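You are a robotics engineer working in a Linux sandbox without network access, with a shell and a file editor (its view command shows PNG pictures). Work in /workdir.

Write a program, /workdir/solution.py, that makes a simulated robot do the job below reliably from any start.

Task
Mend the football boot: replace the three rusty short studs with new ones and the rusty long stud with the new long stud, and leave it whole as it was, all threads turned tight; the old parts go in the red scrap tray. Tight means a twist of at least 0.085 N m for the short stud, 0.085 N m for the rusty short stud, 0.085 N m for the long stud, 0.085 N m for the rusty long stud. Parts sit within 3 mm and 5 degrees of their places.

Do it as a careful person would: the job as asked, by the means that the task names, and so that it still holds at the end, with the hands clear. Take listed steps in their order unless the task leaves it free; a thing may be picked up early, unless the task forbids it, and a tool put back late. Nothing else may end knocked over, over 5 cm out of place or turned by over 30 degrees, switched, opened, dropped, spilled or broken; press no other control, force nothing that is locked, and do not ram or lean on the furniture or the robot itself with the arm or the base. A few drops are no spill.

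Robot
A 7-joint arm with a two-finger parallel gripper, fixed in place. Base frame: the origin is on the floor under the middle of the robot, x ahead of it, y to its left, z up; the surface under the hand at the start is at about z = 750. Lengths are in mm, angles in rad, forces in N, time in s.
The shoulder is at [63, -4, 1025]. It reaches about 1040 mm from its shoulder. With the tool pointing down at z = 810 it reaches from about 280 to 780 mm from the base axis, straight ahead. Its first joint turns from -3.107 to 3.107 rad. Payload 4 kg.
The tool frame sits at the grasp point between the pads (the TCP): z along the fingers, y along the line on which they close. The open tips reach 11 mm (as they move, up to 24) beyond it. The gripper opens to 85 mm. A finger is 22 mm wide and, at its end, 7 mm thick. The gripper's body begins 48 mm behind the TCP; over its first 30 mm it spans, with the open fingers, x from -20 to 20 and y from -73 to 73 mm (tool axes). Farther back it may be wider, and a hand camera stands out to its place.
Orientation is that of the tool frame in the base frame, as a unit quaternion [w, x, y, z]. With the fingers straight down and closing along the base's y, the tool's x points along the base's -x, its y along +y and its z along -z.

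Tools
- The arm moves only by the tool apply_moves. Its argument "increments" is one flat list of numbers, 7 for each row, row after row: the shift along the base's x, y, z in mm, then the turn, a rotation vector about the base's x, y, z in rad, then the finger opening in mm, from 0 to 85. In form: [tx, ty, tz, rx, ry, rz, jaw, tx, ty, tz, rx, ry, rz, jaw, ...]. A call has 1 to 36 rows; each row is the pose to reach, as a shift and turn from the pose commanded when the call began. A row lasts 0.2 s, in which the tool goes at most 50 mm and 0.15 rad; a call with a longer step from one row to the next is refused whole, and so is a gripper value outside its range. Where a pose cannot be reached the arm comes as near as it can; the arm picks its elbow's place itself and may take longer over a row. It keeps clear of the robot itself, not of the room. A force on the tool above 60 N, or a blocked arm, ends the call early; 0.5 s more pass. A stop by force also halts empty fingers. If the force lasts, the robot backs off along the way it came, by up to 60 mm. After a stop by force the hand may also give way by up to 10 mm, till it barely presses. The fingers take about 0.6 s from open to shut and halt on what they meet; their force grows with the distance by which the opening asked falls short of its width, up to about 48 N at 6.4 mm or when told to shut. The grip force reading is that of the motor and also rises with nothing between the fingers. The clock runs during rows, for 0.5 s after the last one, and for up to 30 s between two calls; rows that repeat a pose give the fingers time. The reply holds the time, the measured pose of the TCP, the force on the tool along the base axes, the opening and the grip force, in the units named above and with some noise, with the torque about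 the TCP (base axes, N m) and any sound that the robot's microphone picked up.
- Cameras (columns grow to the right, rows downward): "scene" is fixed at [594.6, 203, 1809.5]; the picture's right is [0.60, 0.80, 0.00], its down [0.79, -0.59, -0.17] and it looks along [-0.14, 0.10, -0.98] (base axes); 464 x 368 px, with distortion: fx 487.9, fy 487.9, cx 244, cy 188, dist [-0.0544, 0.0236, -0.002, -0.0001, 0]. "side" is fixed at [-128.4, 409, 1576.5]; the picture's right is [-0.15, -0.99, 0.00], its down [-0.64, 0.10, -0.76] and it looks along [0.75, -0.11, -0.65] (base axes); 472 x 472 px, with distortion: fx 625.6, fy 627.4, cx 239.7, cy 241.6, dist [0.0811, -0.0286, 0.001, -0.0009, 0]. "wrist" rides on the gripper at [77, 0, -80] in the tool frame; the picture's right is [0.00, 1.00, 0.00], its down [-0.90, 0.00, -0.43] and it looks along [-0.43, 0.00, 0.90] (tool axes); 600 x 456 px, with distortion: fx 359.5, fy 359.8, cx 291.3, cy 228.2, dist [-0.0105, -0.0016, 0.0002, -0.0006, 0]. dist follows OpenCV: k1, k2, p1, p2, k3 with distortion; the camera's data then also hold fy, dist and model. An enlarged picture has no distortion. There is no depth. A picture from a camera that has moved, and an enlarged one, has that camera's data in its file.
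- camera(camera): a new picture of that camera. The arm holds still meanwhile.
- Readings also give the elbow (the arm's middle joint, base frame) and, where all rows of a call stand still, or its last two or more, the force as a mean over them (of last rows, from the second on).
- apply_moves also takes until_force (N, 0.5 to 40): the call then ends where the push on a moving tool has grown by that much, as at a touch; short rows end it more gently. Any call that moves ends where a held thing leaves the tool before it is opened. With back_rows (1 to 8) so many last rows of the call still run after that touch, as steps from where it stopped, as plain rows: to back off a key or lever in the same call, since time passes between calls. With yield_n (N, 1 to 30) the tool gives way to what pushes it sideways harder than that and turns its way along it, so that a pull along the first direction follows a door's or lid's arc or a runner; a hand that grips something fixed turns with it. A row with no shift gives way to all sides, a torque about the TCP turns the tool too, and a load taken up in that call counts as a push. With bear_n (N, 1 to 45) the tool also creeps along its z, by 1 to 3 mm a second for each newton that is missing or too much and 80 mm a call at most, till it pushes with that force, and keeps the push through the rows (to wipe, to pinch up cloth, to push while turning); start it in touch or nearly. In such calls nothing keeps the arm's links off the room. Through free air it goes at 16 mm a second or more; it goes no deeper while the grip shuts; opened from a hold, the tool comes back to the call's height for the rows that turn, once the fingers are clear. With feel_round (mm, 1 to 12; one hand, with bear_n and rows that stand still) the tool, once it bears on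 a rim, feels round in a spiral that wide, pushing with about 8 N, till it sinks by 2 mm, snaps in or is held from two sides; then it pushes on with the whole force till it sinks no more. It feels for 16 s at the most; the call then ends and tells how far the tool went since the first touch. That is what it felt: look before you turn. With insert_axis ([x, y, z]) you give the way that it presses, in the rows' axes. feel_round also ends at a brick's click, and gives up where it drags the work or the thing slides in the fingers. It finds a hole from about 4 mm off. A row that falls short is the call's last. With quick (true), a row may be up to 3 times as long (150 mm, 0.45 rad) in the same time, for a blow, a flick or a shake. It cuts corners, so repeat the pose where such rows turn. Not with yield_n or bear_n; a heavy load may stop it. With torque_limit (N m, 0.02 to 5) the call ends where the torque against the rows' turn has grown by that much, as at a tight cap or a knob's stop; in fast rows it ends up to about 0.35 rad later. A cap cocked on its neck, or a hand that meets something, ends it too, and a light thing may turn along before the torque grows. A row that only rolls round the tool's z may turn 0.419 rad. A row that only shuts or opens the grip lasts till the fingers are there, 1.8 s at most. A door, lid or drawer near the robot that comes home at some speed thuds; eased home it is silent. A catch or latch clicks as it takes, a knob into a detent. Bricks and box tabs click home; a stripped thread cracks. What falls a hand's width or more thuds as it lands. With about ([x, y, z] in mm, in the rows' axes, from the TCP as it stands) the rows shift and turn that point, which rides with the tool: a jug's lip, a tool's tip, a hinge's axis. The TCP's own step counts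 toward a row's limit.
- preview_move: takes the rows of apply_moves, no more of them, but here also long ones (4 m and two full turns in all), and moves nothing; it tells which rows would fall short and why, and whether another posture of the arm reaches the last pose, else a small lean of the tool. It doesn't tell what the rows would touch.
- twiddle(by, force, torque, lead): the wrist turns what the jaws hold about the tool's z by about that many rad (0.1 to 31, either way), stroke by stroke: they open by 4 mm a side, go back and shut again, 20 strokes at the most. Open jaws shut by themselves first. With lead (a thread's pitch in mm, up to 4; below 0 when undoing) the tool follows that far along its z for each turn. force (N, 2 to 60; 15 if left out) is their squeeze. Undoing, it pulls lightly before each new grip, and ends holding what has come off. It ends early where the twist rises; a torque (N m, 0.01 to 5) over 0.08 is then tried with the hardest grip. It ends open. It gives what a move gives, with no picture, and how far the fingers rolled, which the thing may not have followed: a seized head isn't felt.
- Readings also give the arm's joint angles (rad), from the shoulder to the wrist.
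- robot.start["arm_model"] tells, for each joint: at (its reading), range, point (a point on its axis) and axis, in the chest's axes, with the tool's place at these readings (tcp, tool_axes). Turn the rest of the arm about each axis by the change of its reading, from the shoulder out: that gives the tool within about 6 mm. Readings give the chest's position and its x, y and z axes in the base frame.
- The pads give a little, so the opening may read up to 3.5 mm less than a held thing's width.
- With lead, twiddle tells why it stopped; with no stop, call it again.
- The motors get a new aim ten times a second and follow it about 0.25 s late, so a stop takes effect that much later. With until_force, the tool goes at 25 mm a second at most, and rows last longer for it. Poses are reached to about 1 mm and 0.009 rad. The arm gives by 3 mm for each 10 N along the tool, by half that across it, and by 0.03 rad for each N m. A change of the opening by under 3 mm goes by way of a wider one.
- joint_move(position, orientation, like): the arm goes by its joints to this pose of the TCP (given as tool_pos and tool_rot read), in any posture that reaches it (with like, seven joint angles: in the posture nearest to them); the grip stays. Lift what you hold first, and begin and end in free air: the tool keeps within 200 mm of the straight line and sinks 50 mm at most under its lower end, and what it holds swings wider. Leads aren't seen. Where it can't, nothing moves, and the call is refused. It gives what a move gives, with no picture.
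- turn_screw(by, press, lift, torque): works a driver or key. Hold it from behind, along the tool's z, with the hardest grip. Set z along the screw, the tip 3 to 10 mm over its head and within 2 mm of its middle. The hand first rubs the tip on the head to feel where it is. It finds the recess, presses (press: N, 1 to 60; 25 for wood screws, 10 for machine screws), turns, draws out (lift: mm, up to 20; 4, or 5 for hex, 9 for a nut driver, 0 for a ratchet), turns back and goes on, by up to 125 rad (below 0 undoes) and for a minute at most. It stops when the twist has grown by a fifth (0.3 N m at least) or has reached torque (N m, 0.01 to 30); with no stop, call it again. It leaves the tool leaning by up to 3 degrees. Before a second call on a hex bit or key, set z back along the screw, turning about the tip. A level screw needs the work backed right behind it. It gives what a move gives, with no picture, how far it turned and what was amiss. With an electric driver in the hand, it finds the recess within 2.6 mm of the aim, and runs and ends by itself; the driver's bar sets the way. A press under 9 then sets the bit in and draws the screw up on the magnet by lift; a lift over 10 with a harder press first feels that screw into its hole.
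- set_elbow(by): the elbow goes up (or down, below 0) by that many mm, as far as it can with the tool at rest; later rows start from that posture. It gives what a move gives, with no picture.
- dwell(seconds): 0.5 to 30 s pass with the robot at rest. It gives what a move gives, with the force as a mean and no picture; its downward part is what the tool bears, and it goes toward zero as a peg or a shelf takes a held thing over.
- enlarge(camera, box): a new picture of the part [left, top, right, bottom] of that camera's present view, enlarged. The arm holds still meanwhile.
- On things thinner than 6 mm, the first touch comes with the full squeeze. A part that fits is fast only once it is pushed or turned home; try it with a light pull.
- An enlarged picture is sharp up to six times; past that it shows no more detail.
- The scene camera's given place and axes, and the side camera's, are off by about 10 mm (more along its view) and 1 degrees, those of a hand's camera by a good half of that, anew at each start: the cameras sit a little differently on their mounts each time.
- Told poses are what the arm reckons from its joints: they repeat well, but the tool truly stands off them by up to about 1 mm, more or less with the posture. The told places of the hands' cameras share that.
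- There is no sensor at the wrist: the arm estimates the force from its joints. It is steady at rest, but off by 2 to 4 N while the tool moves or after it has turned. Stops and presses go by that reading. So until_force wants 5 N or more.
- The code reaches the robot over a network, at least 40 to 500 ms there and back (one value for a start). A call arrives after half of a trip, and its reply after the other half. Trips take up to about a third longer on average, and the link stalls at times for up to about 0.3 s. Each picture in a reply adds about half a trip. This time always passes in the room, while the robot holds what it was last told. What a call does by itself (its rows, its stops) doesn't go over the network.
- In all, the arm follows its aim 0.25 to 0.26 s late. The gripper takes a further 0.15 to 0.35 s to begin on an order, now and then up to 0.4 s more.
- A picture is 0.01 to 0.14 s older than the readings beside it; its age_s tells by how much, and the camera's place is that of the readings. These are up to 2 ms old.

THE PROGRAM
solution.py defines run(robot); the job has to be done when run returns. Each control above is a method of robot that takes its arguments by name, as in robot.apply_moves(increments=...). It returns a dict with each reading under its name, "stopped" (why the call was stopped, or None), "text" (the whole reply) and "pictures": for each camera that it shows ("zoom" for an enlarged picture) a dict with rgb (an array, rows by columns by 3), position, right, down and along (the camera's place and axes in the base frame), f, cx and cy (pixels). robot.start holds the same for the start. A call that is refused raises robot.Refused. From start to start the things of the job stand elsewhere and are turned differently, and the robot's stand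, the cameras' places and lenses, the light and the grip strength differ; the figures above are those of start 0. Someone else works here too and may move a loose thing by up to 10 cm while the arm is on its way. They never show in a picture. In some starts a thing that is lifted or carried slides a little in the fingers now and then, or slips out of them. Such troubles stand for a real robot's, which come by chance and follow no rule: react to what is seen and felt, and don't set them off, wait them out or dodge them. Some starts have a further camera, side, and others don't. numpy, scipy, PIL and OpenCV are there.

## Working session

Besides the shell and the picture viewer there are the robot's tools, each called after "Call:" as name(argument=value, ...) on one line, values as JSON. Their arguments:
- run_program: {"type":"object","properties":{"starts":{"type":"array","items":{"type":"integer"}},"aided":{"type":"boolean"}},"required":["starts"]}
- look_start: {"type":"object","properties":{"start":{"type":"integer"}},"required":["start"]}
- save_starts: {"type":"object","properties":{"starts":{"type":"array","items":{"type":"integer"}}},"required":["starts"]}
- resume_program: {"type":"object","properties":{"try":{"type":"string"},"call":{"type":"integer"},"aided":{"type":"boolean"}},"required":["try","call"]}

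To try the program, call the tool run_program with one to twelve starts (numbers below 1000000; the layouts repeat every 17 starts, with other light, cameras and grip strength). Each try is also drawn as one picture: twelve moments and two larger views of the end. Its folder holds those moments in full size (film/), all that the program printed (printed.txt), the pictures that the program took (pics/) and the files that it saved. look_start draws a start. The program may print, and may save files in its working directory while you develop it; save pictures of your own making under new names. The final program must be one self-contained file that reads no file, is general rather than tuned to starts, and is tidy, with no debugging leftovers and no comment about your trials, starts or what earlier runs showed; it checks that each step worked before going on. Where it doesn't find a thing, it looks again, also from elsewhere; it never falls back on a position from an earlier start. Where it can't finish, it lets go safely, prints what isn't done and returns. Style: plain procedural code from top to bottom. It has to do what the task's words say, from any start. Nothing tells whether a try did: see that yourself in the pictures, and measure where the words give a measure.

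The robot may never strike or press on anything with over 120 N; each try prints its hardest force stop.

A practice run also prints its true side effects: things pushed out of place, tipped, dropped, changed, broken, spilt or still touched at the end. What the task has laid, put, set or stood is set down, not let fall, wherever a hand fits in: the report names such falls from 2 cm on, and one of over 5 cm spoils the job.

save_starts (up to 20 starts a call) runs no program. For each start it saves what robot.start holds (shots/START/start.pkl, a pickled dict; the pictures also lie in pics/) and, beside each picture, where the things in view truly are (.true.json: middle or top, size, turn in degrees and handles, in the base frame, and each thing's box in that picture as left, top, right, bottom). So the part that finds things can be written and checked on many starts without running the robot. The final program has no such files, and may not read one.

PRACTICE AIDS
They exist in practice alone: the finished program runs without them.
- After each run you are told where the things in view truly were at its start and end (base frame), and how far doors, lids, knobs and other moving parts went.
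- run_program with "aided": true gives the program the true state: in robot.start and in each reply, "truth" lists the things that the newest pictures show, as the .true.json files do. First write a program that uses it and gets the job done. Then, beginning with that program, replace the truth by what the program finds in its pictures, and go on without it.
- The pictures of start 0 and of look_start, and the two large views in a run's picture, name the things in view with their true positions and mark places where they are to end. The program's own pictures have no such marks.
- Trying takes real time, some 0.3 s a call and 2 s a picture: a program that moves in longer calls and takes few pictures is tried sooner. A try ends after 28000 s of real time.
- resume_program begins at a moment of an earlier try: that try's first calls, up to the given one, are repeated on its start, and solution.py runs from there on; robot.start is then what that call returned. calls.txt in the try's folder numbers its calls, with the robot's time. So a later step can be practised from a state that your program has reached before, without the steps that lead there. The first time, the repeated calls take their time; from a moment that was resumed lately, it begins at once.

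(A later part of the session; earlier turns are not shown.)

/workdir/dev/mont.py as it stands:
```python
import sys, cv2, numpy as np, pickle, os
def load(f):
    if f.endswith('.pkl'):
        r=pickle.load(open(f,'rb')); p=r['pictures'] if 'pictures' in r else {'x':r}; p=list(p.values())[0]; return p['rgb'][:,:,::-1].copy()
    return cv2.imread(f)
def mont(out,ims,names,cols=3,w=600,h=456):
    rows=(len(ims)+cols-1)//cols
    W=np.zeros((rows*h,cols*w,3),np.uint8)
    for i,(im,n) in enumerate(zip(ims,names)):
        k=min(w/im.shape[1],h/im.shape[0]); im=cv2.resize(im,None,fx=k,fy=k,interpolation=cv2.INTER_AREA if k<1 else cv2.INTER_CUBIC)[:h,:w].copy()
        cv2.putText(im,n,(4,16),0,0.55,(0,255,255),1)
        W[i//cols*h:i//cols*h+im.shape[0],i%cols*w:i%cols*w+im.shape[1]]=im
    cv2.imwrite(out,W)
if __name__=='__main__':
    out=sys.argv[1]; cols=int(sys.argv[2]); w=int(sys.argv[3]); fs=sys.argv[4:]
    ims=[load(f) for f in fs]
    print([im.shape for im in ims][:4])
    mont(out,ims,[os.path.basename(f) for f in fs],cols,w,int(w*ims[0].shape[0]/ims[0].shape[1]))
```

Call:
run_program(starts=[2,1,5,11,15], aided=true)

```text
start 2: the program ran to its end; ended at 51 s after 24 calls; force stops 0; side effects: none; picture: runs/007_start2/film.png
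truly, at the start (base frame, mm): short stud middle [513.0, 152.0, 761.0], turned 89.0 degrees; short stud middle [559.0, 233.0, 775.0], turned -90.0 degrees; short stud middle [549.0, -36.0, 918.0], turned 0.0 degrees; short stud middle [589.0, 195.0, 775.0], turned -90.0 degrees; long stud middle [619.0, 233.0, 778.0], turned -90.0 degrees; long stud middle [599.0, 94.0, 922.0], turned 0.0 degrees; rusty short stud middle [555.0, -88.0, 918.0], turned 0.0 degrees; rusty short stud middle [601.0, -88.0, 918.0], turned 0.0 degrees; rusty short stud middle [607.0, -36.0, 918.0], turned 0.0 degrees; rusty long stud middle [556.0, 94.0, 922.0], turned 0.0 degrees; scrap tray top [582.0, -205.0, 754.0], turned -90.0 degrees
truly, at the end (base frame, mm): short stud middle [513.0, 152.0, 761.0], turned 89.0 degrees; short stud middle [559.0, 233.0, 775.0], turned -90.0 degrees; short stud middle [549.0, -36.0, 918.0], turned 0.0 degrees; short stud middle [589.0, 195.0, 775.0], turned -90.0 degrees; long stud middle [619.0, 233.0, 778.0], turned -90.0 degrees; long stud middle [599.0, 94.0, 922.0], turned 0.0 degrees; rusty short stud middle [555.0, -88.0, 918.0], turned 0.0 degrees; rusty short stud middle [601.0, -88.0, 918.0], turned 0.0 degrees; rusty short stud middle [607.0, -36.0, 918.0], turned 0.0 degrees; rusty long stud middle [556.0, 94.0, 922.0], turned 0.0 degrees; scrap tray top [582.0, -205.0, 754.0], turned -90.0 degrees; water mister trigger middle [585.0, 283.0, 915.0], turned to -0.0 degrees (shut 0.0, open 22.0); white water mister middle [585.0, 309.0, 854.0], turned 90.0 degrees; sole brush middle [590.0, 480.0, 767.0], turned 95.0 degrees; amber soap bottle pump middle [688.0, 230.0, 907.0], slid to -0.0 (shut 0.0, open 11.0); wooden DONE stamp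 middle [575.0, 600.0, 783.0], turned 90.0 degrees
truly, parts that move: conditioner bottle pump slides from 0 (shut) to 11 (open) mm: -0 at the start, -0 to -0 on the way, -0 at the end; water mister trigger turns from 0 (shut) to 22 (open) degrees: -0 at the start, -0 to -0 on the way, -0 at the end; amber soap bottle pump slides from 0 (shut) to 11 (open) mm: -0 at the start, -0 to -0 on the way, -0 at the end; acetone dish pump slides from 0 (shut) to 6 (open) mm: -0 at the start, -0 to -0 on the way, -0 at the end
0, 0.707, 0.0, 0.707] ; wrist_force: [-3.1, -4.3, 0.1] ; torque: [-0.08, -0.16, 0.57] ; width: 26.4 ; grasp_force: 0.1 ; joint angles: [-2.145, -0.749, -1.791, 2.416, 0.22, -1.241, -0.817]
move | t: 31.4 ; tool_pos: [399.8, 39.7, 1100.1] ; tool_rot: [-0.001, 1.0, -0.002, 0.002] ; wrist_force: [-4.8, -5.1, -2.8] ; torque: [0.55, -0.86, 0.14] ; width: 26.4 ; grasp_force: 0.1 ; joint angles: [-0.347, 0.093, -0.508, 1.6, 0.044, 1.457, -0.166]
move | t: 34.4 ; tool_pos: [399.9, 120.4, 1049.9] ; tool_rot: [0.001, 0.793, 0.609, -0.001] ; wrist_force: [-3.5, -3.8, -2.8] ; torque: [0.41, -0.68, 0.05] ; width: 84.8 ; grasp_force: 0.0 ; joint angles: [-0.25, 0.197, -0.71, 1.679, 0.134, 1.316, 0.826]
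move | t: 37.4 ; tool_pos: [399.8, 200.0, 999.9] ; tool_rot: [-0.001, 0.26, 0.966, -0.001] ; wrist_force: [-2.5, -1.7, -0.8] ; torque: [0.16, -0.39, -0.11] ; width: 84.8 ; grasp_force: 0.1 ; joint angles: [-0.159, 0.407, -0.963, 1.695, 0.351, 1.229, 1.728]
move | t: 40.1 ; tool_pos: [379.8, 200.2, 900.7] ; tool_rot: [0.343, 0.001, 0.939, 0.001] ; wrist_force: [-1.3, 1.1, -0.8] ; torque: [-0.37, -0.06, -0.16] ; width: 84.8 ; grasp_force: 0.1 ; joint angles: [0.473, 0.368, -0.688, 2.461, 1.604, 0.836, 0.623]
move | t: 42.5 ; tool_pos: [380.4, 172.6, 893.6] ; tool_rot: [0.343, 0.001, 0.939, 0.0] ; wrist_force: [-1.0, 2.6, -1.0] ; torque: [-0.52, -0.17, -0.05] ; width: 84.8 ; grasp_force: 0.1 ; joint angles: [0.154, 0.508, -1.065, 2.531, 1.679, 1.044, 0.576] ; out of reach, approached as far as the arm can: row 2 (row 2: joint 4 at its end (1 is at the shoulder); short by 26.0 mm and 0.0 rad)
move | t: 44.9 ; tool_pos: [380.0, 342.3, 893.1] ; tool_rot: [0.343, 0.001, 0.939, 0.0] ; wrist_force: [-1.4, -0.2, -0.2] ; torque: [-0.16, -0.01, -0.02] ; width: 84.8 ; grasp_force: 0.1 ; joint angles: [0.572, 0.726, -0.972, 2.075, 1.491, 1.265, 0.726]
move | t: 47.1 ; tool_pos: [379.9, 170.6, 893.6] ; tool_rot: [0.343, 0.001, 0.939, 0.001] ; wrist_force: [-0.8, 1.7, 0.4] ; torque: [-0.47, -0.01, -0.23] ; width: 84.8 ; grasp_force: 0.2 ; joint angles: [0.117, 0.541, -1.127, 2.536, 1.676, 1.091, 0.576] ; out of reach, approached as far as the arm can: row 5 (row 5: joint 4 at its end (1 is at the shoulder); short by 12.0 mm and 0.0 rad)
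move | t: 50.3 ; tool_pos: [379.8, 411.2, 1063.7] ; tool_rot: [0.002, -0.002, 1.0, 0.002] ; wrist_force: [-2.2, -0.1, -1.4] ; torque: [0.03, -0.31, -0.13] ; width: 84.8 ; grasp_force: 0.2 ; joint angles: [0.387, 0.796, -1.285, 1.093, 0.768, 1.712, 1.721]

start 1: the program ran to its end; ended at 83 s after 47 calls; force stops 0; side effects: none; picture: runs/007_start1/film.png
truly, at the start (base frame, mm): short stud middle [334.0, -335.0, 761.0], turned 58.0 degrees; short stud middle [489.0, -313.0, 775.0], turned -135.0 degrees; short stud middle [292.0, -484.0, 918.0], turned -45.0 degrees; short stud middle [483.0, -361.0, 775.0], turned -135.0 degrees; long stud middle [531.0, -356.0, 778.0], turned -135.0 degrees; long stud middle [420.0, -428.0, 922.0], turned -45.0 degrees; rusty short stud middle [259.0, -525.0, 918.0], turned -45.0 degrees; rusty short stud middle [292.0, -558.0, 918.0], turned -45.0 degrees; rusty short stud middle [333.0, -525.0, 918.0], turned -45.0 degrees; rusty long stud middle [389.0, -398.0, 922.0], turned -45.0 degrees; scrap tray top [193.0, -585.0, 754.0], turned -125.0 degrees; water mister trigger middle [543.0, -284.0, 915.0], turned to -0.0 degrees (shut 0.0, open 22.0); amber soap bottle pump middle [578.0, -395.0, 907.0], slid to -0.0 (shut 0.0, open 11.0); white water mister middle [561.0, -266.0, 854.0], turned 45.0 degrees; lid middle [562.0, -461.0, 901.0], turned -30.0 degrees; stud rack middle [486.0, -337.0, 760.0], turned -135.0 degrees
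truly, at the end (base frame, mm): short stud middle [334.0, -335.0, 761.0], turned 58.0 degrees; short stud middle [489.0, -313.0, 775.0], turned -135.0 degrees; short stud middle [292.0, -484.0, 918.0], turned -45.0 degrees; short stud middle [483.0, -361.0, 775.0], turned -135.0 degrees; long stud middle [531.0, -356.0, 778.0], turned -135.0 degrees; long stud middle [420.0, -428.0, 922.0], turned -45.0 degrees; rusty short stud middle [259.0, -525.0, 918.0], turned -45.0 degrees; rusty short stud middle [292.0, -558.0, 918.0], turned -45.0 degrees; rusty short stud middle [333.0, -525.0, 918.0], turned -45.0 degrees; rusty long stud middle [389.0, -398.0, 922.0], turned -45.0 degrees; scrap tray top [193.0, -585.0, 754.0], turned -125.0 degrees; conditioner bottle pump middle [333.0, -643.0, 897.0], slid to -0.0 (shut 0.0, open 11.0); white foam cleaner bottle pump middle [264.0, -754.0, 947.0], slid to -0.0 (shut 0.0, open 11.0); lid middle [348.0, -706.0, 921.0], turned 33.0 degrees; red scrap tray middle [193.0, -585.0, 764.0], turned -125.0 degrees; lid middle [277.0, -705.0, 819.0], turned 45.0 degrees
truly, parts that move: water mister trigger turns from 0 (shut) to 22 (open) degrees: -0 at the start, -0 to -0 on the way, -0 at the end; amber soap bottle pump slides from 0 (shut) to 11 (open) mm: -0 at the start, -0 to -0 on the way, -0 at the end; conditioner bottle pump slides from 0 (shut) to 11 (open) mm: -0 at the start, -0 to -0 on the way, -0 at the end; acetone dish pump slides from 0 (shut) to 6 (open) mm: -0 at the start, -0 to -0 on the way, -0 at the end; white foam cleaner bottle pump slides from 0 (shut) to 11 (open) mm: -0 at the start, -0 to -0 on the way, -0 at the end
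 ; tool_rot: [-0.001, 0.608, 0.794, -0.001] ; wrist_force: [-2.5, -0.9, -4.4] ; torque: [0.06, -0.23, 0.09] ; width: 84.9 ; grasp_force: 0.0 ; joint angles: [-0.714, 0.545, -0.183, 1.314, 0.099, 1.292, 2.363]
move | t: 52.8 ; tool_pos: [276.9, -506.2, 989.8] ; tool_rot: [-0.001, 0.888, 0.46, 0.0] ; wrist_force: [-2.5, -0.3, -4.6] ; torque: [0.14, -0.07, -0.07] ; width: 84.9 ; grasp_force: 0.0 ; joint angles: [-1.136, 0.618, 0.063, 1.173, -0.037, 1.353, 2.15]
move | t: 55.7 ; tool_pos: [477.8, -340.7, 989.7] ; tool_rot: [-0.001, 0.61, 0.792, -0.001] ; wrist_force: [-2.2, 0.5, -3.4] ; torque: [0.0, -0.16, 0.08] ; width: 84.9 ; grasp_force: 0.1 ; joint angles: [-0.787, 0.602, -0.187, 1.216, 0.11, 1.335, 2.436]
move | t: 60.3 ; tool_pos: [490.1, -344.5, 989.2] ; tool_rot: [0.001, 0.999, 0.044, -0.001] ; wrist_force: [-3.3, 0.0, -4.7] ; torque: [-0.02, -0.24, 0.07] ; width: 84.9 ; grasp_force: 0.1 ; joint angles: [-0.555, 0.62, 0.232, 1.18, -0.134, 1.354, 0.86]
move | t: 64.0 ; tool_pos: [501.3, -347.6, 989.7] ; tool_rot: [0.0, -0.674, 0.738, -0.001] ; wrist_force: [-3.8, 0.8, -3.2] ; torque: [-0.07, -0.3, 0.06] ; width: 84.9 ; grasp_force: 0.1 ; joint angles: [-0.356, 0.691, 0.641, 1.14, -0.394, 1.426, -0.724]
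move | t: 67.6 ; tool_pos: [512.8, -350.6, 989.9] ; tool_rot: [0.0, 0.13, 0.991, -0.001] ; wrist_force: [-1.9, -0.7, 0.6] ; torque: [0.06, -0.3, 0.08] ; width: 84.9 ; grasp_force: 0.0 ; joint angles: [-0.218, 0.813, 1.023, 1.094, -0.668, 1.548, -2.325]
move | t: 71.4 ; tool_pos: [284.8, -517.7, 989.7] ; tool_rot: [0.001, -0.13, 0.992, 0.0] ; wrist_force: [-2.8, -1.2, -1.5] ; torque: [0.19, -0.25, 0.11] ; width: 84.9 ; grasp_force: 0.0 ; joint angles: [-0.759, 0.749, 0.873, 1.133, -0.553, 1.484, -1.353]
move | t: 75.7 ; tool_pos: [301.5, -533.0, 990.0] ; tool_rot: [0.0, 0.887, -0.462, -0.001] ; wrist_force: [-2.8, -0.5, -5.4] ; torque: [0.18, -0.07, 0.03] ; width: 84.9 ; grasp_force: 0.0 ; joint angles: [-0.949, 0.726, 0.44, 1.016, -0.288, 1.456, 0.363]
move | t: 79.6 ; tool_pos: [317.8, -546.6, 989.8] ; tool_rot: [-0.001, 0.887, 0.461, 0.0] ; wrist_force: [-4.5, 0.6, -4.7] ; torque: [-0.04, -0.4, -0.05] ; width: 84.9 ; grasp_force: 0.0 ; joint angles: [-1.119, 0.766, 0.035, 0.895, -0.024, 1.482, 2.105]
move | t: 82.1 ; tool_pos: [190.7, -554.2, 1000.1] ; tool_rot: [-0.001, 0.676, 0.737, 0.001] ; wrist_force: [-1.9, 0.1, -3.1] ; torque: [0.12, 0.06, 0.01] ; width: 84.9 ; grasp_force: 0.0 ; joint angles: [-1.401, 0.668, -0.124, 1.052, 0.077, 1.424, 2.951]

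start 5: the program ran to its end; ended at 74 s after 46 calls; force stops 0; side effects: none; picture: runs/007_start5/film.png
truly, at the start (base frame, mm): short stud middle [560.0, -185.0, 761.0], turned 59.0 degrees; short stud middle [609.0, 119.0, 775.0], turned -84.0 degrees; short stud middle [599.0, -136.0, 918.0], turned 0.0 degrees; short stud middle [642.0, 84.0, 775.0], turned -84.0 degrees; long stud middle [668.0, 125.0, 778.0], turned -84.0 degrees; long stud middle [649.0, -6.0, 922.0], turned 0.0 degrees; rusty short stud middle [605.0, -188.0, 918.0], turned 0.0 degrees; rusty short stud middle [651.0, -188.0, 918.0], turned 0.0 degrees; rusty short stud middle [657.0, -136.0, 918.0], turned 0.0 degrees; rusty long stud middle [606.0, -6.0, 922.0], turned 0.0 degrees; scrap tray top [632.0, -305.0, 754.0], turned -90.0 degrees; water mister trigger middle [635.0, 183.0, 915.0], turned to -0.0 degrees (shut 0.0, open 22.0); white water mister middle [635.0, 209.0, 854.0], turned 90.0 degrees
truly, at the end (base frame, mm): short stud middle [560.0, -185.0, 761.0], turned 59.0 degrees; short stud middle [609.0, 119.0, 775.0], turned -84.0 degrees; short stud middle [599.0, -136.0, 918.0], turned 0.0 degrees; short stud middle [642.0, 84.0, 775.0], turned -84.0 degrees; long stud middle [668.0, 125.0, 778.0], turned -84.0 degrees; long stud middle [649.0, -6.0, 922.0], turned 0.0 degrees; rusty short stud middle [605.0, -188.0, 918.0], turned 0.0 degrees; rusty short stud middle [651.0, -188.0, 918.0], turned 0.0 degrees; rusty short stud middle [657.0, -136.0, 918.0], turned 0.0 degrees; rusty long stud middle [606.0, -6.0, 922.0], turned 0.0 degrees; scrap tray top [632.0, -305.0, 754.0], turned -90.0 degrees; conditioner bottle pump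 middle [740.0, -219.0, 897.0], slid to -0.0 (shut 0.0, open 11.0); white foam cleaner bottle pump middle [770.0, -346.0, 947.0], slid to -0.0 (shut 0.0, open 11.0); lid middle [796.0, -254.0, 921.0], turned 78.0 degrees; white foam cleaner bottle middle [768.0, -345.0, 864.0], turned 100.0 degrees; lid middle [745.0, -302.0, 819.0], turned 90.0 degrees
truly, parts that move: water mister trigger turns from 0 (shut) to 22 (open) degrees: -0 at the start, -0 to -0 on the way, -0 at the end; conditioner bottle pump slides from 0 (shut) to 11 (open) mm: -0 at the start, -0 to -0 on the way, -0 at the end; acetone dish pump slides from 0 (shut) to 6 (open) mm: -0 at the start, -0 to -0 on the way, -0 at the end; amber soap bottle pump slides from 0 (shut) to 11 (open) mm: -0 at the start, -0 to -0 on the way, -0 at the end; white foam cleaner bottle pump slides from 0 (shut) to 11 (open) mm: -0 at the start, -0 to -0 on the way, -0 at the end
; tool_pos: [591.1, 129.6, 989.3] ; tool_rot: [-0.001, 0.26, 0.966, 0.0] ; wrist_force: [0.5, -0.2, 0.9] ; torque: [0.01, -0.02, 0.19] ; width: 85.1 ; grasp_force: 0.0 ; joint angles: [0.133, 0.621, -0.195, 1.183, 0.113, 1.349, 2.3]
move | t: 44.7 ; tool_pos: [603.9, -162.5, 989.4] ; tool_rot: [0.0, 0.642, 0.767, -0.001] ; wrist_force: [-1.1, 1.6, 0.2] ; torque: [-0.26, -0.22, 0.23] ; width: 85.1 ; grasp_force: 0.1 ; joint angles: [-0.271, 0.661, 0.042, 1.094, -0.024, 1.388, 2.056]
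move | t: 47.6 ; tool_pos: [624.4, 94.3, 989.9] ; tool_rot: [0.002, 0.259, 0.966, 0.0] ; wrist_force: [0.0, 0.3, 0.5] ; torque: [-0.01, -0.13, 0.14] ; width: 85.1 ; grasp_force: 0.0 ; joint angles: [0.08, 0.681, -0.175, 1.07, 0.112, 1.396, 2.384]
move | t: 52.0 ; tool_pos: [633.9, 101.1, 989.9] ; tool_rot: [0.002, 0.906, 0.424, 0.0] ; wrist_force: [-1.3, 0.7, 1.7] ; torque: [-0.02, -0.31, 0.33] ; width: 85.1 ; grasp_force: 0.0 ; joint angles: [0.276, 0.703, 0.22, 1.025, -0.138, 1.428, 0.787]
move | t: 55.6 ; tool_pos: [642.6, 108.1, 990.0] ; tool_rot: [-0.001, 0.906, -0.423, 0.0] ; wrist_force: [-0.1, 0.7, 0.9] ; torque: [0.03, -0.11, 0.36] ; width: 85.1 ; grasp_force: 0.0 ; joint angles: [0.435, 0.764, 0.595, 0.983, -0.4, 1.494, -0.82]
move | t: 59.2 ; tool_pos: [651.3, 115.2, 990.0] ; tool_rot: [-0.001, -0.259, 0.966, 0.0] ; wrist_force: [1.2, 1.5, 1.7] ; torque: [-0.18, 0.06, 0.09] ; width: 85.1 ; grasp_force: 0.1 ; joint angles: [0.543, 0.862, 0.935, 0.932, -0.656, 1.599, -2.459]
move | t: 62.6 ; tool_pos: [618.5, -165.9, 989.6] ; tool_rot: [0.001, -0.5, 0.866, 0.002] ; wrist_force: [-0.3, 1.0, 1.1] ; torque: [-0.03, -0.06, 0.26] ; width: 85.1 ; grasp_force: 0.0 ; joint angles: [0.073, 0.792, 0.853, 1.038, -0.569, 1.527, -1.459]
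move | t: 66.7 ; tool_pos: [640.3, -164.2, 990.4] ; tool_rot: [-0.002, 0.996, -0.085, 0.001] ; wrist_force: [0.2, 0.7, -0.1] ; torque: [0.08, -0.02, 0.41] ; width: 85.1 ; grasp_force: 0.0 ; joint angles: [-0.103, 0.773, 0.431, 0.918, -0.3, 1.499, 0.274]
move | t: 70.5 ; tool_pos: [661.5, -162.6, 989.9] ; tool_rot: [0.002, 0.643, 0.766, 0.001] ; wrist_force: [-1.7, -1.2, 2.4] ; torque: [0.06, -0.31, 0.32] ; width: 85.1 ; grasp_force: 0.1 ; joint angles: [-0.25, 0.82, 0.047, 0.791, -0.033, 1.527, 2.028]
move | t: 73.1 ; tool_pos: [608.7, -285.8, 1000.1] ; tool_rot: [0.003, 0.341, 0.94, 0.001] ; wrist_force: [1.2, 0.9, 0.0] ; torque: [-0.11, 0.17, 0.19] ; width: 85.1 ; grasp_force: 0.1 ; joint angles: [-0.522, 0.808, -0.106, 0.789, 0.073, 1.543, 2.892]

start 11: the program ran to its end; ended at 55 s after 46 calls; force stops 0; side effects: none; picture: runs/007_start11/film.png
truly, at the start (base frame, mm): short stud middle [596.0, 134.0, 759.0], turned -110.0 degrees; short stud middle [658.0, 221.0, 775.0], turned -90.0 degrees; short stud middle [649.0, -36.0, 918.0], turned 0.0 degrees; short stud middle [688.0, 183.0, 775.0], turned -90.0 degrees; long stud middle [718.0, 221.0, 778.0], turned -90.0 degrees; long stud middle [699.0, 94.0, 922.0], turned 0.0 degrees; rusty short stud middle [655.0, -88.0, 918.0], turned 0.0 degrees; rusty short stud middle [701.0, -88.0, 918.0], turned 0.0 degrees; rusty short stud middle [707.0, -36.0, 918.0], turned 0.0 degrees; rusty long stud middle [656.0, 94.0, 922.0], turned 0.0 degrees; scrap tray top [682.0, -205.0, 754.0], turned -90.0 degrees
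truly, at the end (base frame, mm): short stud middle [596.0, 134.0, 759.0], turned -110.0 degrees; short stud middle [658.0, 221.0, 775.0], turned -90.0 degrees; short stud middle [649.0, -36.0, 918.0], turned 0.0 degrees; short stud middle [688.0, 183.0, 775.0], turned -90.0 degrees; long stud middle [718.0, 221.0, 778.0], turned -90.0 degrees; long stud middle [699.0, 94.0, 922.0], turned 0.0 degrees; rusty short stud middle [655.0, -88.0, 918.0], turned 0.0 degrees; rusty short stud middle [701.0, -88.0, 918.0], turned 0.0 degrees; rusty short stud middle [707.0, -36.0, 918.0], turned 0.0 degrees; rusty long stud middle [656.0, 94.0, 922.0], turned 0.0 degrees; scrap tray top [682.0, -205.0, 754.0], turned -90.0 degrees; conditioner bottle pump middle [790.0, -119.0, 897.0], slid to -0.0 (shut 0.0, open 11.0); lid middle [846.0, -153.0, 921.0], turned 78.0 degrees; conditioner bottle middle [788.0, -118.0, 813.0], turned 110.0 degrees; white foam cleaner bottle pump middle [820.0, -246.0, 947.0], slid to -0.0 (shut 0.0, open 11.0); lid middle [787.0, -31.0, 811.0], turned 90.0 degrees
truly, parts that move: water mister trigger turns from 0 (shut) to 22 (open) degrees: -0 at the start, -0 to -0 on the way, -0 at the end; conditioner bottle pump slides from 0 (shut) to 11 (open) mm: -0 at the start, -0 to -0 on the way, -0 at the end; acetone dish pump slides from 0 (shut) to 6 (open) mm: -0 at the start, -0 to -0 on the way, -0 at the end; amber soap bottle pump slides from 0 (shut) to 11 (open) mm: -0 at the start, -0 to -0 on the way, -0 at the end; white foam cleaner bottle pump slides from 0 (shut) to 11 (open) mm: -0 at the start, -0 to -0 on the way, -0 at the end
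799, 1.154, 1.808, 1.115]
move | t: 43.0 ; tool_pos: [668.5, 178.4, 990.3] ; tool_rot: [-0.001, 0.953, 0.304, 0.002] ; wrist_force: [1.7, -0.7, -3.3] ; torque: [0.02, -0.04, 1.04] ; width: 85.3 ; grasp_force: 0.1 ; joint angles: [3.065, -1.119, 1.682, 0.738, 1.182, 1.826, -0.07] ; out of reach, approached as far as the arm can: row 10 (row 10: joint 1 at its end (1 is at the shoulder); short by 2.0 mm and 0.122 rad)
move | t: 44.2 ; tool_pos: [670.6, 177.0, 990.5] ; tool_rot: [-0.001, 0.985, 0.17, 0.004] ; wrist_force: [1.5, -0.8, -3.3] ; torque: [0.18, 0.03, 0.87] ; width: 85.3 ; grasp_force: 0.1 ; joint angles: [3.061, -1.121, 1.677, 0.74, 1.185, 1.822, -0.344] ; out of reach, approached as far as the arm can: row 3 (row 3: joint 1 at its end (1 is at the shoulder); short by 2.0 mm and 0.122 rad)
move | t: 45.4 ; tool_pos: [672.5, 176.6, 990.7] ; tool_rot: [-0.003, 0.999, 0.033, 0.005] ; wrist_force: [1.7, -0.2, -2.5] ; torque: [0.12, 0.04, 0.95] ; width: 85.3 ; grasp_force: 0.1 ; joint angles: [3.065, -1.114, 1.709, 0.73, 1.162, 1.812, -0.607] ; out of reach, approached as far as the arm can: row 3 (row 3: joint 1 at its end (1 is at the shoulder); short by 2.0 mm and 0.122 rad)
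move | t: 48.0 ; tool_pos: [639.2, -100.0, 990.2] ; tool_rot: [-0.004, 0.957, 0.29, 0.004] ; wrist_force: [1.1, -0.9, -3.3] ; torque: [0.17, -0.14, 1.05] ; width: 85.3 ; grasp_force: 0.0 ; joint angles: [2.466, -1.11, 1.553, 1.026, 1.171, 1.806, 0.183]
move | t: 51.8 ; tool_pos: [661.7, -98.9, 990.1] ; tool_rot: [-0.007, 0.31, 0.951, -0.002] ; wrist_force: [-0.9, 0.1, -0.6] ; torque: [-0.04, 0.0, 0.3] ; width: 85.3 ; grasp_force: 0.0 ; joint angles: [2.56, -1.155, 1.522, 0.866, 1.269, 1.885, 2.169]
move | t: 53.9 ; tool_pos: [671.0, -97.7, 990.3] ; tool_rot: [-0.005, -0.132, 0.991, -0.001] ; wrist_force: [-2.0, -1.8, 1.5] ; torque: [0.51, -0.12, -0.18] ; width: 85.3 ; grasp_force: 0.1 ; joint angles: [2.621, -1.276, 1.203, 0.817, 1.597, 2.049, 3.061] ; out of reach, approached as far as the arm can: row 7 (row 7: joint 6, 7 at its end (1 is at the shoulder); short by 1.0 mm and 0.07 rad)
move | t: 54.9 ; tool_pos: [669.3, -99.3, 990.3] ; tool_rot: [-0.003, -0.137, 0.991, -0.005] ; wrist_force: [-1.7, -1.1, 1.3] ; torque: [0.48, -0.08, -0.23] ; width: 85.3 ; grasp_force: 0.1 ; joint angles: [2.611, -1.278, 1.203, 0.84, 1.595, 2.046, 3.058] ; out of reach, approached as far as the arm can: row 1 (row 1: joint 6, 7 at its end (1 is at the shoulder); short by 25.0 mm and 0.122 rad)

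start 15: the program ran to its end; ended at 77 s after 47 calls; force stops 0; side effects: none; picture: runs/007_start15/film.png
truly, at the start (base frame, mm): short stud middle [446.0, -27.0, 761.0], turned -17.0 degrees; short stud middle [567.0, 174.0, 775.0], turned -90.0 degrees; short stud middle [549.0, -86.0, 918.0], turned 0.0 degrees; short stud middle [597.0, 136.0, 775.0], turned -90.0 degrees; long stud middle [627.0, 174.0, 778.0], turned -90.0 degrees; long stud middle [599.0, 44.0, 922.0], turned 0.0 degrees; rusty short stud middle [555.0, -138.0, 918.0], turned 0.0 degrees; rusty short stud middle [601.0, -138.0, 918.0], turned 0.0 degrees; rusty short stud middle [607.0, -86.0, 918.0], turned 0.0 degrees; rusty long stud middle [556.0, 44.0, 922.0], turned 0.0 degrees; scrap tray top [582.0, -255.0, 754.0], turned -90.0 degrees
truly, at the end (base frame, mm): short stud middle [446.0, -27.0, 761.0], turned -17.0 degrees; short stud middle [567.0, 174.0, 775.0], turned -90.0 degrees; short stud middle [549.0, -86.0, 918.0], turned 0.0 degrees; short stud middle [597.0, 136.0, 775.0], turned -90.0 degrees; long stud middle [627.0, 174.0, 778.0], turned -90.0 degrees; long stud middle [599.0, 44.0, 922.0], turned 0.0 degrees; rusty short stud middle [555.0, -138.0, 918.0], turned 0.0 degrees; rusty short stud middle [601.0, -138.0, 918.0], turned 0.0 degrees; rusty short stud middle [607.0, -86.0, 918.0], turned 0.0 degrees; rusty long stud middle [556.0, 44.0, 922.0], turned 0.0 degrees; scrap tray top [582.0, -255.0, 754.0], turned -90.0 degrees; conditioner bottle pump middle [690.0, -169.0, 897.0], slid to -0.0 (shut 0.0, open 11.0); white foam cleaner bottle pump middle [720.0, -296.0, 947.0], slid to -0.0 (shut 0.0, open 11.0); lid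 middle [746.0, -204.0, 921.0], turned 78.0 degrees; white foam cleaner bottle middle [718.0, -295.0, 864.0], turned 100.0 degrees; lid middle [695.0, -252.0, 819.0], turned 90.0 degrees
truly, parts that move: conditioner bottle pump slides from 0 (shut) to 11 (open) mm: -0 at the start, -0 to -0 on the way, -0 at the end; white foam cleaner bottle pump slides from 0 (shut) to 11 (open) mm: -0 at the start, -0 to -0 on the way, -0 at the end; water mister trigger turns from 0 (shut) to 22 (open) degrees: -0 at the start, -0 to -0 on the way, -0 at the end; acetone dish pump slides from 0 (shut) to 6 (open) mm: -0 at the start, -0 to -0 on the way, -0 at the end; amber soap bottle pump slides from 0 (shut) to 11 (open) mm: -0 at the start, -0 to -0 on the way, -0 at the end
s: [550.0, 184.7, 990.1] ; tool_rot: [-0.002, 0.259, 0.966, 0.0] ; wrist_force: [-1.6, -1.2, 0.3] ; torque: [0.1, -0.17, 0.09] ; width: 85.2 ; grasp_force: 0.0 ; joint angles: [0.255, 0.564, -0.18, 1.281, 0.096, 1.309, 2.187]
move | t: 48.8 ; tool_pos: [553.7, -112.8, 989.8] ; tool_rot: [-0.002, 0.643, 0.766, 0.002] ; wrist_force: [-1.4, 0.2, -0.3] ; torque: [0.09, -0.04, 0.32] ; width: 85.2 ; grasp_force: 0.1 ; joint angles: [-0.183, 0.511, 0.077, 1.356, -0.044, 1.276, 2.007]
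move | t: 51.6 ; tool_pos: [579.9, 146.7, 990.1] ; tool_rot: [-0.001, 0.258, 0.966, -0.001] ; wrist_force: [-1.2, 0.6, -0.2] ; torque: [-0.15, -0.05, -0.01] ; width: 85.2 ; grasp_force: 0.0 ; joint angles: [0.182, 0.602, -0.168, 1.21, 0.096, 1.34, 2.278]
move | t: 55.8 ; tool_pos: [589.3, 151.9, 990.5] ; tool_rot: [-0.001, 0.907, 0.422, 0.0] ; wrist_force: [-2.0, -0.8, -2.9] ; torque: [0.13, -0.18, 0.22] ; width: 85.2 ; grasp_force: 0.1 ; joint angles: [0.4, 0.62, 0.237, 1.176, -0.143, 1.361, 0.695]
move | t: 59.4 ; tool_pos: [600.4, 158.3, 989.7] ; tool_rot: [-0.001, 0.906, -0.424, 0.0] ; wrist_force: [-2.6, -0.3, -2.4] ; torque: [0.08, -0.12, 0.29] ; width: 85.2 ; grasp_force: 0.1 ; joint angles: [0.607, 0.7, 0.67, 1.136, -0.417, 1.435, -0.878]
move | t: 62.9 ; tool_pos: [610.2, 164.2, 990.4] ; tool_rot: [0.0, -0.259, 0.966, 0.0] ; wrist_force: [-0.6, -0.2, 0.4] ; torque: [-0.08, 0.02, 0.15] ; width: 85.2 ; grasp_force: 0.1 ; joint angles: [0.728, 0.819, 1.03, 1.087, -0.677, 1.555, -2.484]
move | t: 66.1 ; tool_pos: [568.6, -115.2, 990.0] ; tool_rot: [0.001, -0.499, 0.866, 0.002] ; wrist_force: [-1.5, 1.3, 0.0] ; torque: [-0.14, -0.02, 0.18] ; width: 85.2 ; grasp_force: 0.0 ; joint angles: [0.267, 0.66, 0.92, 1.319, -0.52, 1.408, -1.466]
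move | t: 70.2 ; tool_pos: [590.3, -113.8, 990.2] ; tool_rot: [-0.001, 0.996, -0.088, 0.001] ; wrist_force: [-3.8, -0.6, -0.9] ; torque: [0.2, -0.4, 0.4] ; width: 85.2 ; grasp_force: 0.0 ; joint angles: [0.04, 0.618, 0.475, 1.223, -0.276, 1.363, 0.239]
move | t: 73.9 ; tool_pos: [611.5, -112.9, 989.4] ; tool_rot: [0.001, 0.643, 0.765, 0.0] ; wrist_force: [-2.0, -0.4, -0.3] ; torque: [0.21, -0.07, 0.31] ; width: 85.2 ; grasp_force: 0.1 ; joint angles: [-0.192, 0.649, 0.021, 1.117, -0.012, 1.375, 1.955]
move | t: 76.1 ; tool_pos: [558.7, -235.5, 1000.3] ; tool_rot: [0.002, 0.342, 0.94, 0.0] ; wrist_force: [-0.6, -0.2, -0.3] ; torque: [0.15, 0.0, 0.12] ; width: 85.2 ; grasp_force: 0.0 ; joint angles: [-0.518, 0.62, -0.143, 1.145, 0.084, 1.379, 2.827]
```

```bash
cd /workdir; ls -d --full-time runs/*; ls -ld --full-time runs/0{07,08,09,10,11}*/{printed.txt,film.png}
```

```text
drwxr-xr-x 3 agent agent 4096 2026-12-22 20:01:59.728040545 +0000 runs/002_start11
drwxr-xr-x 4 agent agent 4096 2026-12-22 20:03:27.700044750 +0000 runs/003_start0
drwxr-xr-x 4 agent agent 4096 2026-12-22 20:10:22.156064564 +0000 runs/004_start2
drwxr-xr-x 4 agent agent 4096 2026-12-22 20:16:04.780080944 +0000 runs/005_start2
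drwxr-xr-x 4 agent agent 4096 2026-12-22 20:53:19.028187755 +0000 runs/006_start2
drwxr-xr-x 4 agent agent 4096 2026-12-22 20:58:22.928202283 +0000 runs/007_start1
drwxr-xr-x 4 agent agent 4096 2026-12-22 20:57:34.976199991 +0000 runs/007_start11
drwxr-xr-x 4 agent agent 4096 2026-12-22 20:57:50.996200757 +0000 runs/007_start15
drwxr-xr-x 4 agent agent 4096 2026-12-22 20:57:15.652199067 +0000 runs/007_start2
drwxr-xr-x 4 agent agent 4096 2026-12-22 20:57:56.200201005 +0000 runs/007_start5
-rw-r--r-- 1 agent agent 1213008 1970-01-01 00:00:00.000000000 +0000 runs/007_start1/film.png
-rw-r--r-- 1 agent agent    6016 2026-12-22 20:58:09.868817085 +0000 runs/007_start1/printed.txt
-rw-r--r-- 1 agent agent 1421787 1970-01-01 00:00:00.000000000 +0000 runs/007_start11/film.png
-rw-r--r-- 1 agent agent    6533 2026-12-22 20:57:22.720337398 +0000 runs/007_start11/printed.txt
-rw-r--r-- 1 agent agent 1379499 1970-01-01 00:00:00.000000000 +0000 runs/007_start15/film.png
-rw-r--r-- 1 agent agent    5966 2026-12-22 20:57:39.261037836 +0000 runs/007_start15/printed.txt
-rw-r--r-- 1 agent agent 1069852 1970-01-01 00:00:00.000000000 +0000 runs/007_start2/film.png
-rw-r--r-- 1 agent agent    3833 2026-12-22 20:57:02.547296738 +0000 runs/007_start2/printed.txt
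-rw-r--r-- 1 agent agent 1294423 1970-01-01 00:00:00.000000000 +0000 runs/007_start5/film.png
-rw-r--r-- 1 agent agent    5689 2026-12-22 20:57:42.683718646 +0000 runs/007_start5/printed.txtls: cannot access 'runs/008*/printed.txt': No such file or directory
ls: cannot access 'runs/008*/film.png': No such file or directory
ls: cannot access 'runs/009*/printed.txt': No such file or directory
ls: cannot access 'runs/009*/film.png': No such file or directory
ls: cannot access 'runs/010*/printed.txt': No such file or directory
ls: cannot access 'runs/010*/film.png': No such file or directory
ls: cannot access 'runs/011*/printed.txt': No such file or directory
ls: cannot access 'runs/011*/film.png': No such file or directory
```

```bash
cd /workdir; cat > dev/geo.py <<'E'
import pickle,numpy as np,cv2,sys
sys.path.insert(0,'dev'); from base import *; from mont import mont
ims=[]
for n in ['g0','g1','g2']:
    r=pickle.load(open(f'runs/007_start2/{n}.pkl','rb'))
    ims.append(r)
    print(r.keys(), r.get('tool_pos'))
E
python3 dev/geo.py; cd runs/007_start2; head -8 printed.txt | cut -c1-110;  python3 ../../dev/mont.py ../../my/m.png 3 620 g0.pkl g1.pkl g2.pkl g0s.pkl e0.pkl e1.pkl e2.pkl e4.pkl e5.pkl
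```

```text
dict_keys(['stopped', 'text', '2.09 times; it has an f, cx and cy of its own', 'truth', 'pictures']) None
dict_keys(['stopped', 'text', '2.09 times; it has an f, cx and cy of its own', 'truth', 'pictures']) None
dict_keys(['stopped', 'text', '2.09 times; it has an f, cx and cy of its own', 'truth', 'pictures']) None
move | t: 3.3 ; tool_pos: [348.4, -94.5, 1170.6] ; tool_rot: [0.001, 0.708, -0.706, 0.001] ; wrist_force: [-3.
move | t: 6.7 ; tool_pos: [400.3, 40.5, 1150.7] ; tool_rot: [0.0, 1.0, 0.0, -0.001] ; wrist_force: [-4.5, -4.9
move | t: 12.0 ; tool_pos: [619.5, 39.1, 1120.0] ; tool_rot: [0.0, 0.707, 0.0, 0.707] ; wrist_force: [-3.8, -3
move | t: 16.2 ; tool_pos: [619.9, 39.8, 1120.2] ; tool_rot: [0.501, -0.5, 0.499, -0.5] ; wrist_force: [-4.3, 
move | t: 22.2 ; tool_pos: [619.8, 39.7, 1120.1] ; tool_rot: [0.501, 0.5, 0.501, 0.498] ; wrist_force: [-2.3, 
move | t: 25.9 ; tool_pos: [619.9, 39.8, 1120.5] ; tool_rot: [0.0, 0.707, 0.0, 0.707] ; wrist_force: [-3.1, -4
move | t: 31.4 ; tool_pos: [399.8, 39.7, 1100.1] ; tool_rot: [-0.001, 1.0, -0.002, 0.002] ; wrist_force: [-4.8
move | t: 34.4 ; tool_pos: [399.9, 120.4, 1049.9] ; tool_rot: [0.001, 0.793, 0.609, -0.001] ; wrist_force: [-3
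[(374, 464, 3), (374, 464, 3), (374, 464, 3), (472, 472, 3)]
```

View /workdir/my/m.png

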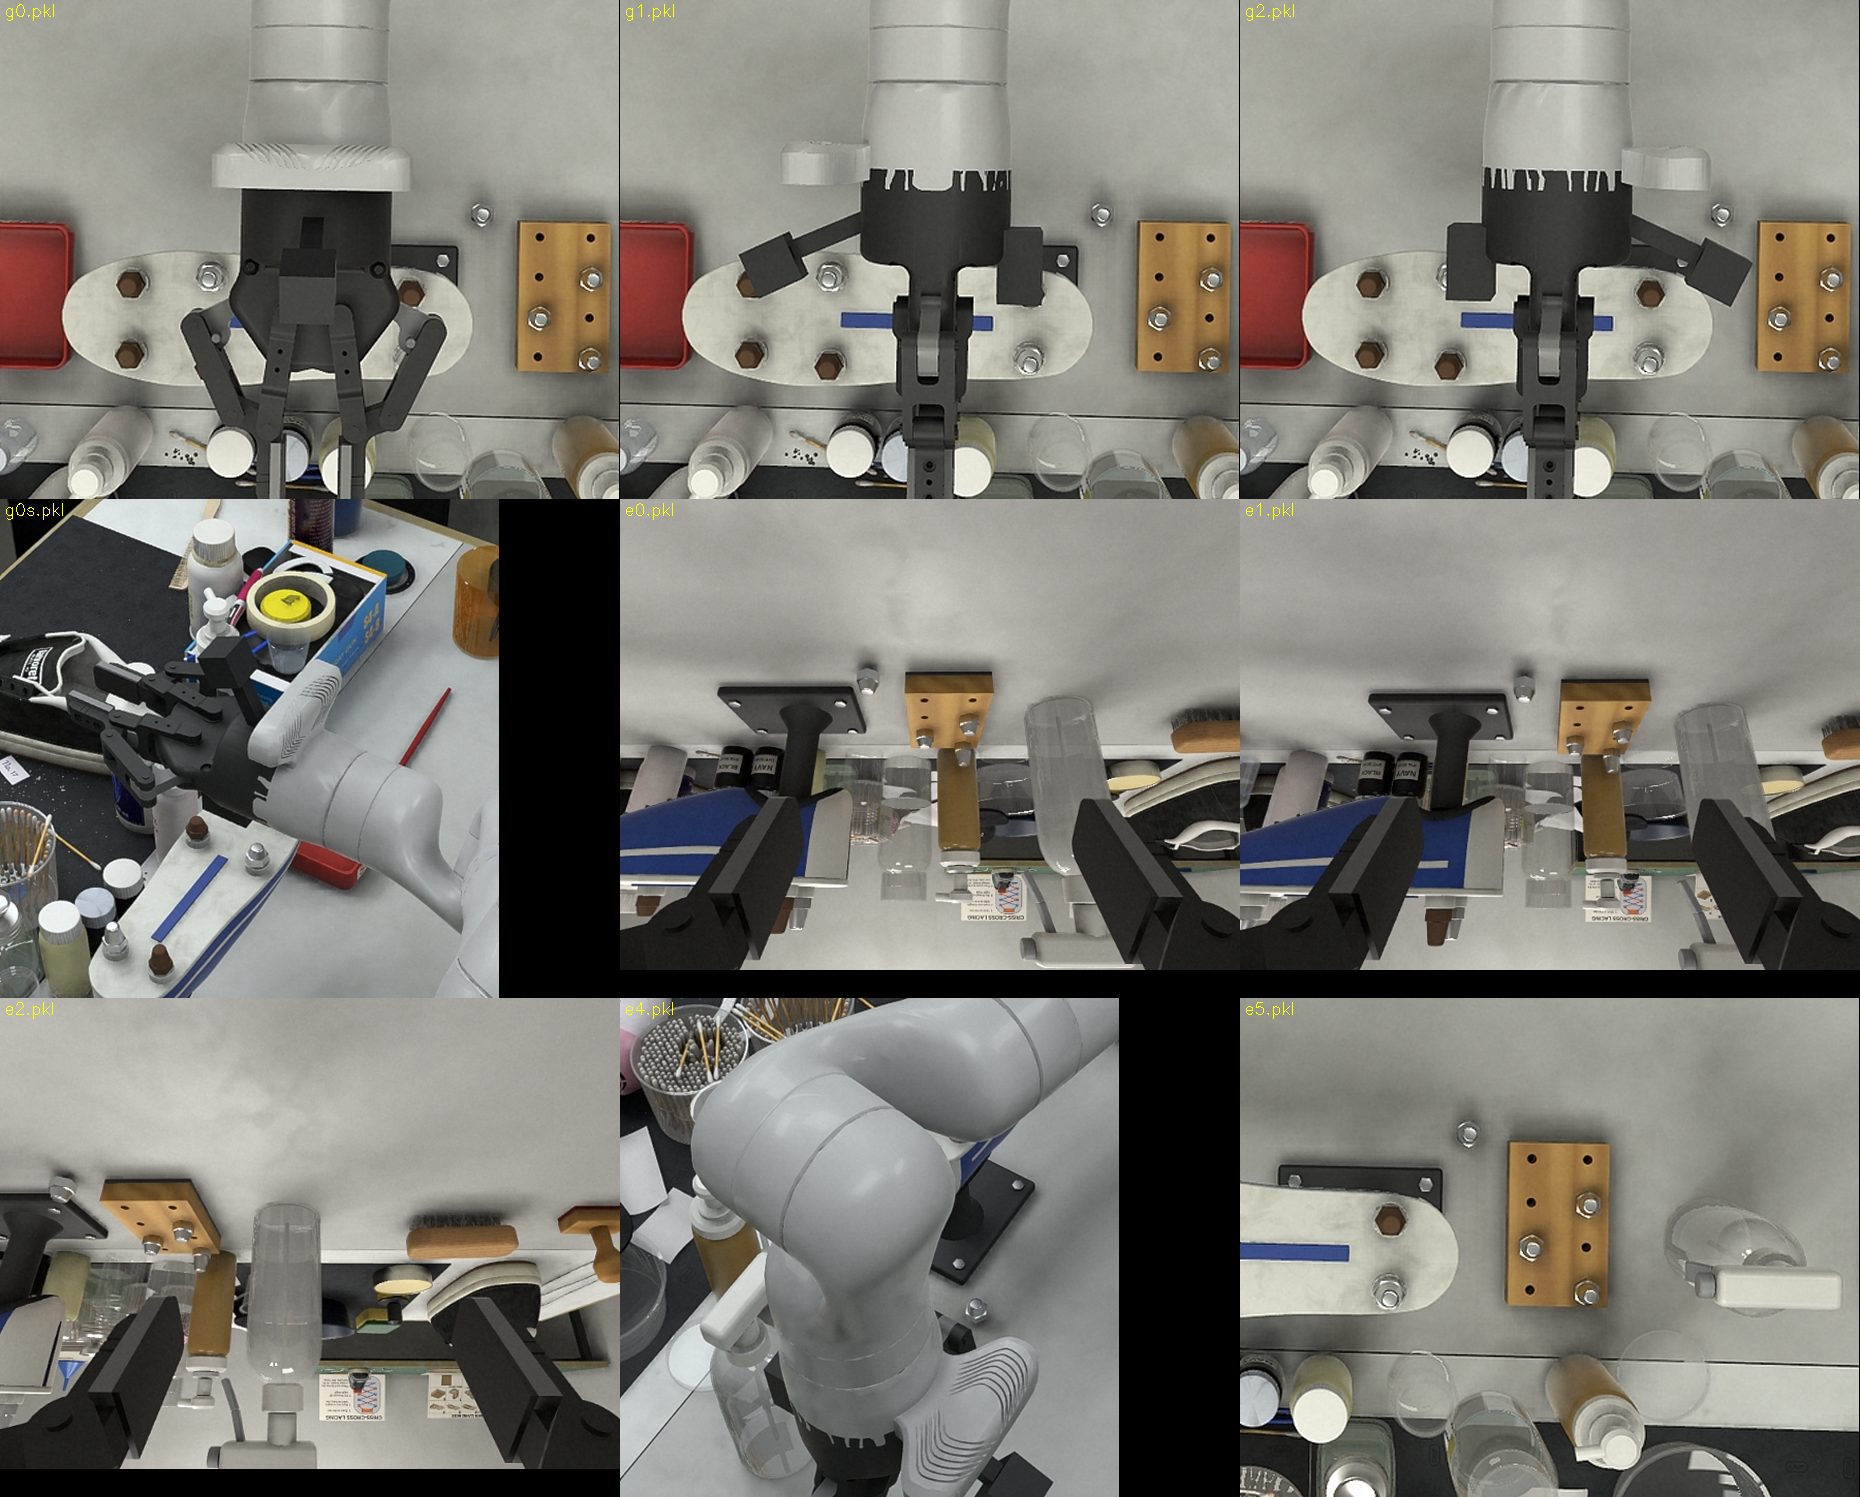

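```bash
cd /workdir/runs; ls 007_start1/*.pkl | xargs -n1 basename | tr '\n' ' '; python3 ../dev/mont.py ../my/m.png 5 380 007_start{1,5,15}/{fing85,fing20,bz1,st0,st1}.pkl 007_start{1,5,15}/{st2,st3,st4,st6,sw0}.pkl 007_start11/{st0,sw0,st1,st3,st4}.pkl
```

```text
b0.pkl b1.pkl b2.pkl b3.pkl bz0.pkl bz1.pkl bz2.pkl bz3.pkl fing20.pkl fing50.pkl fing85.pkl o0.pkl st0.pkl st1.pkl st2.pkl st3.pkl st4.pkl st6.pkl st8.pkl sw0.pkl sw1.pkl sw3.pkl sw4.pkl tray.pkl [(453, 600, 3), (453, 600, 3), (453, 600, 3), (453, 600, 3)]
```

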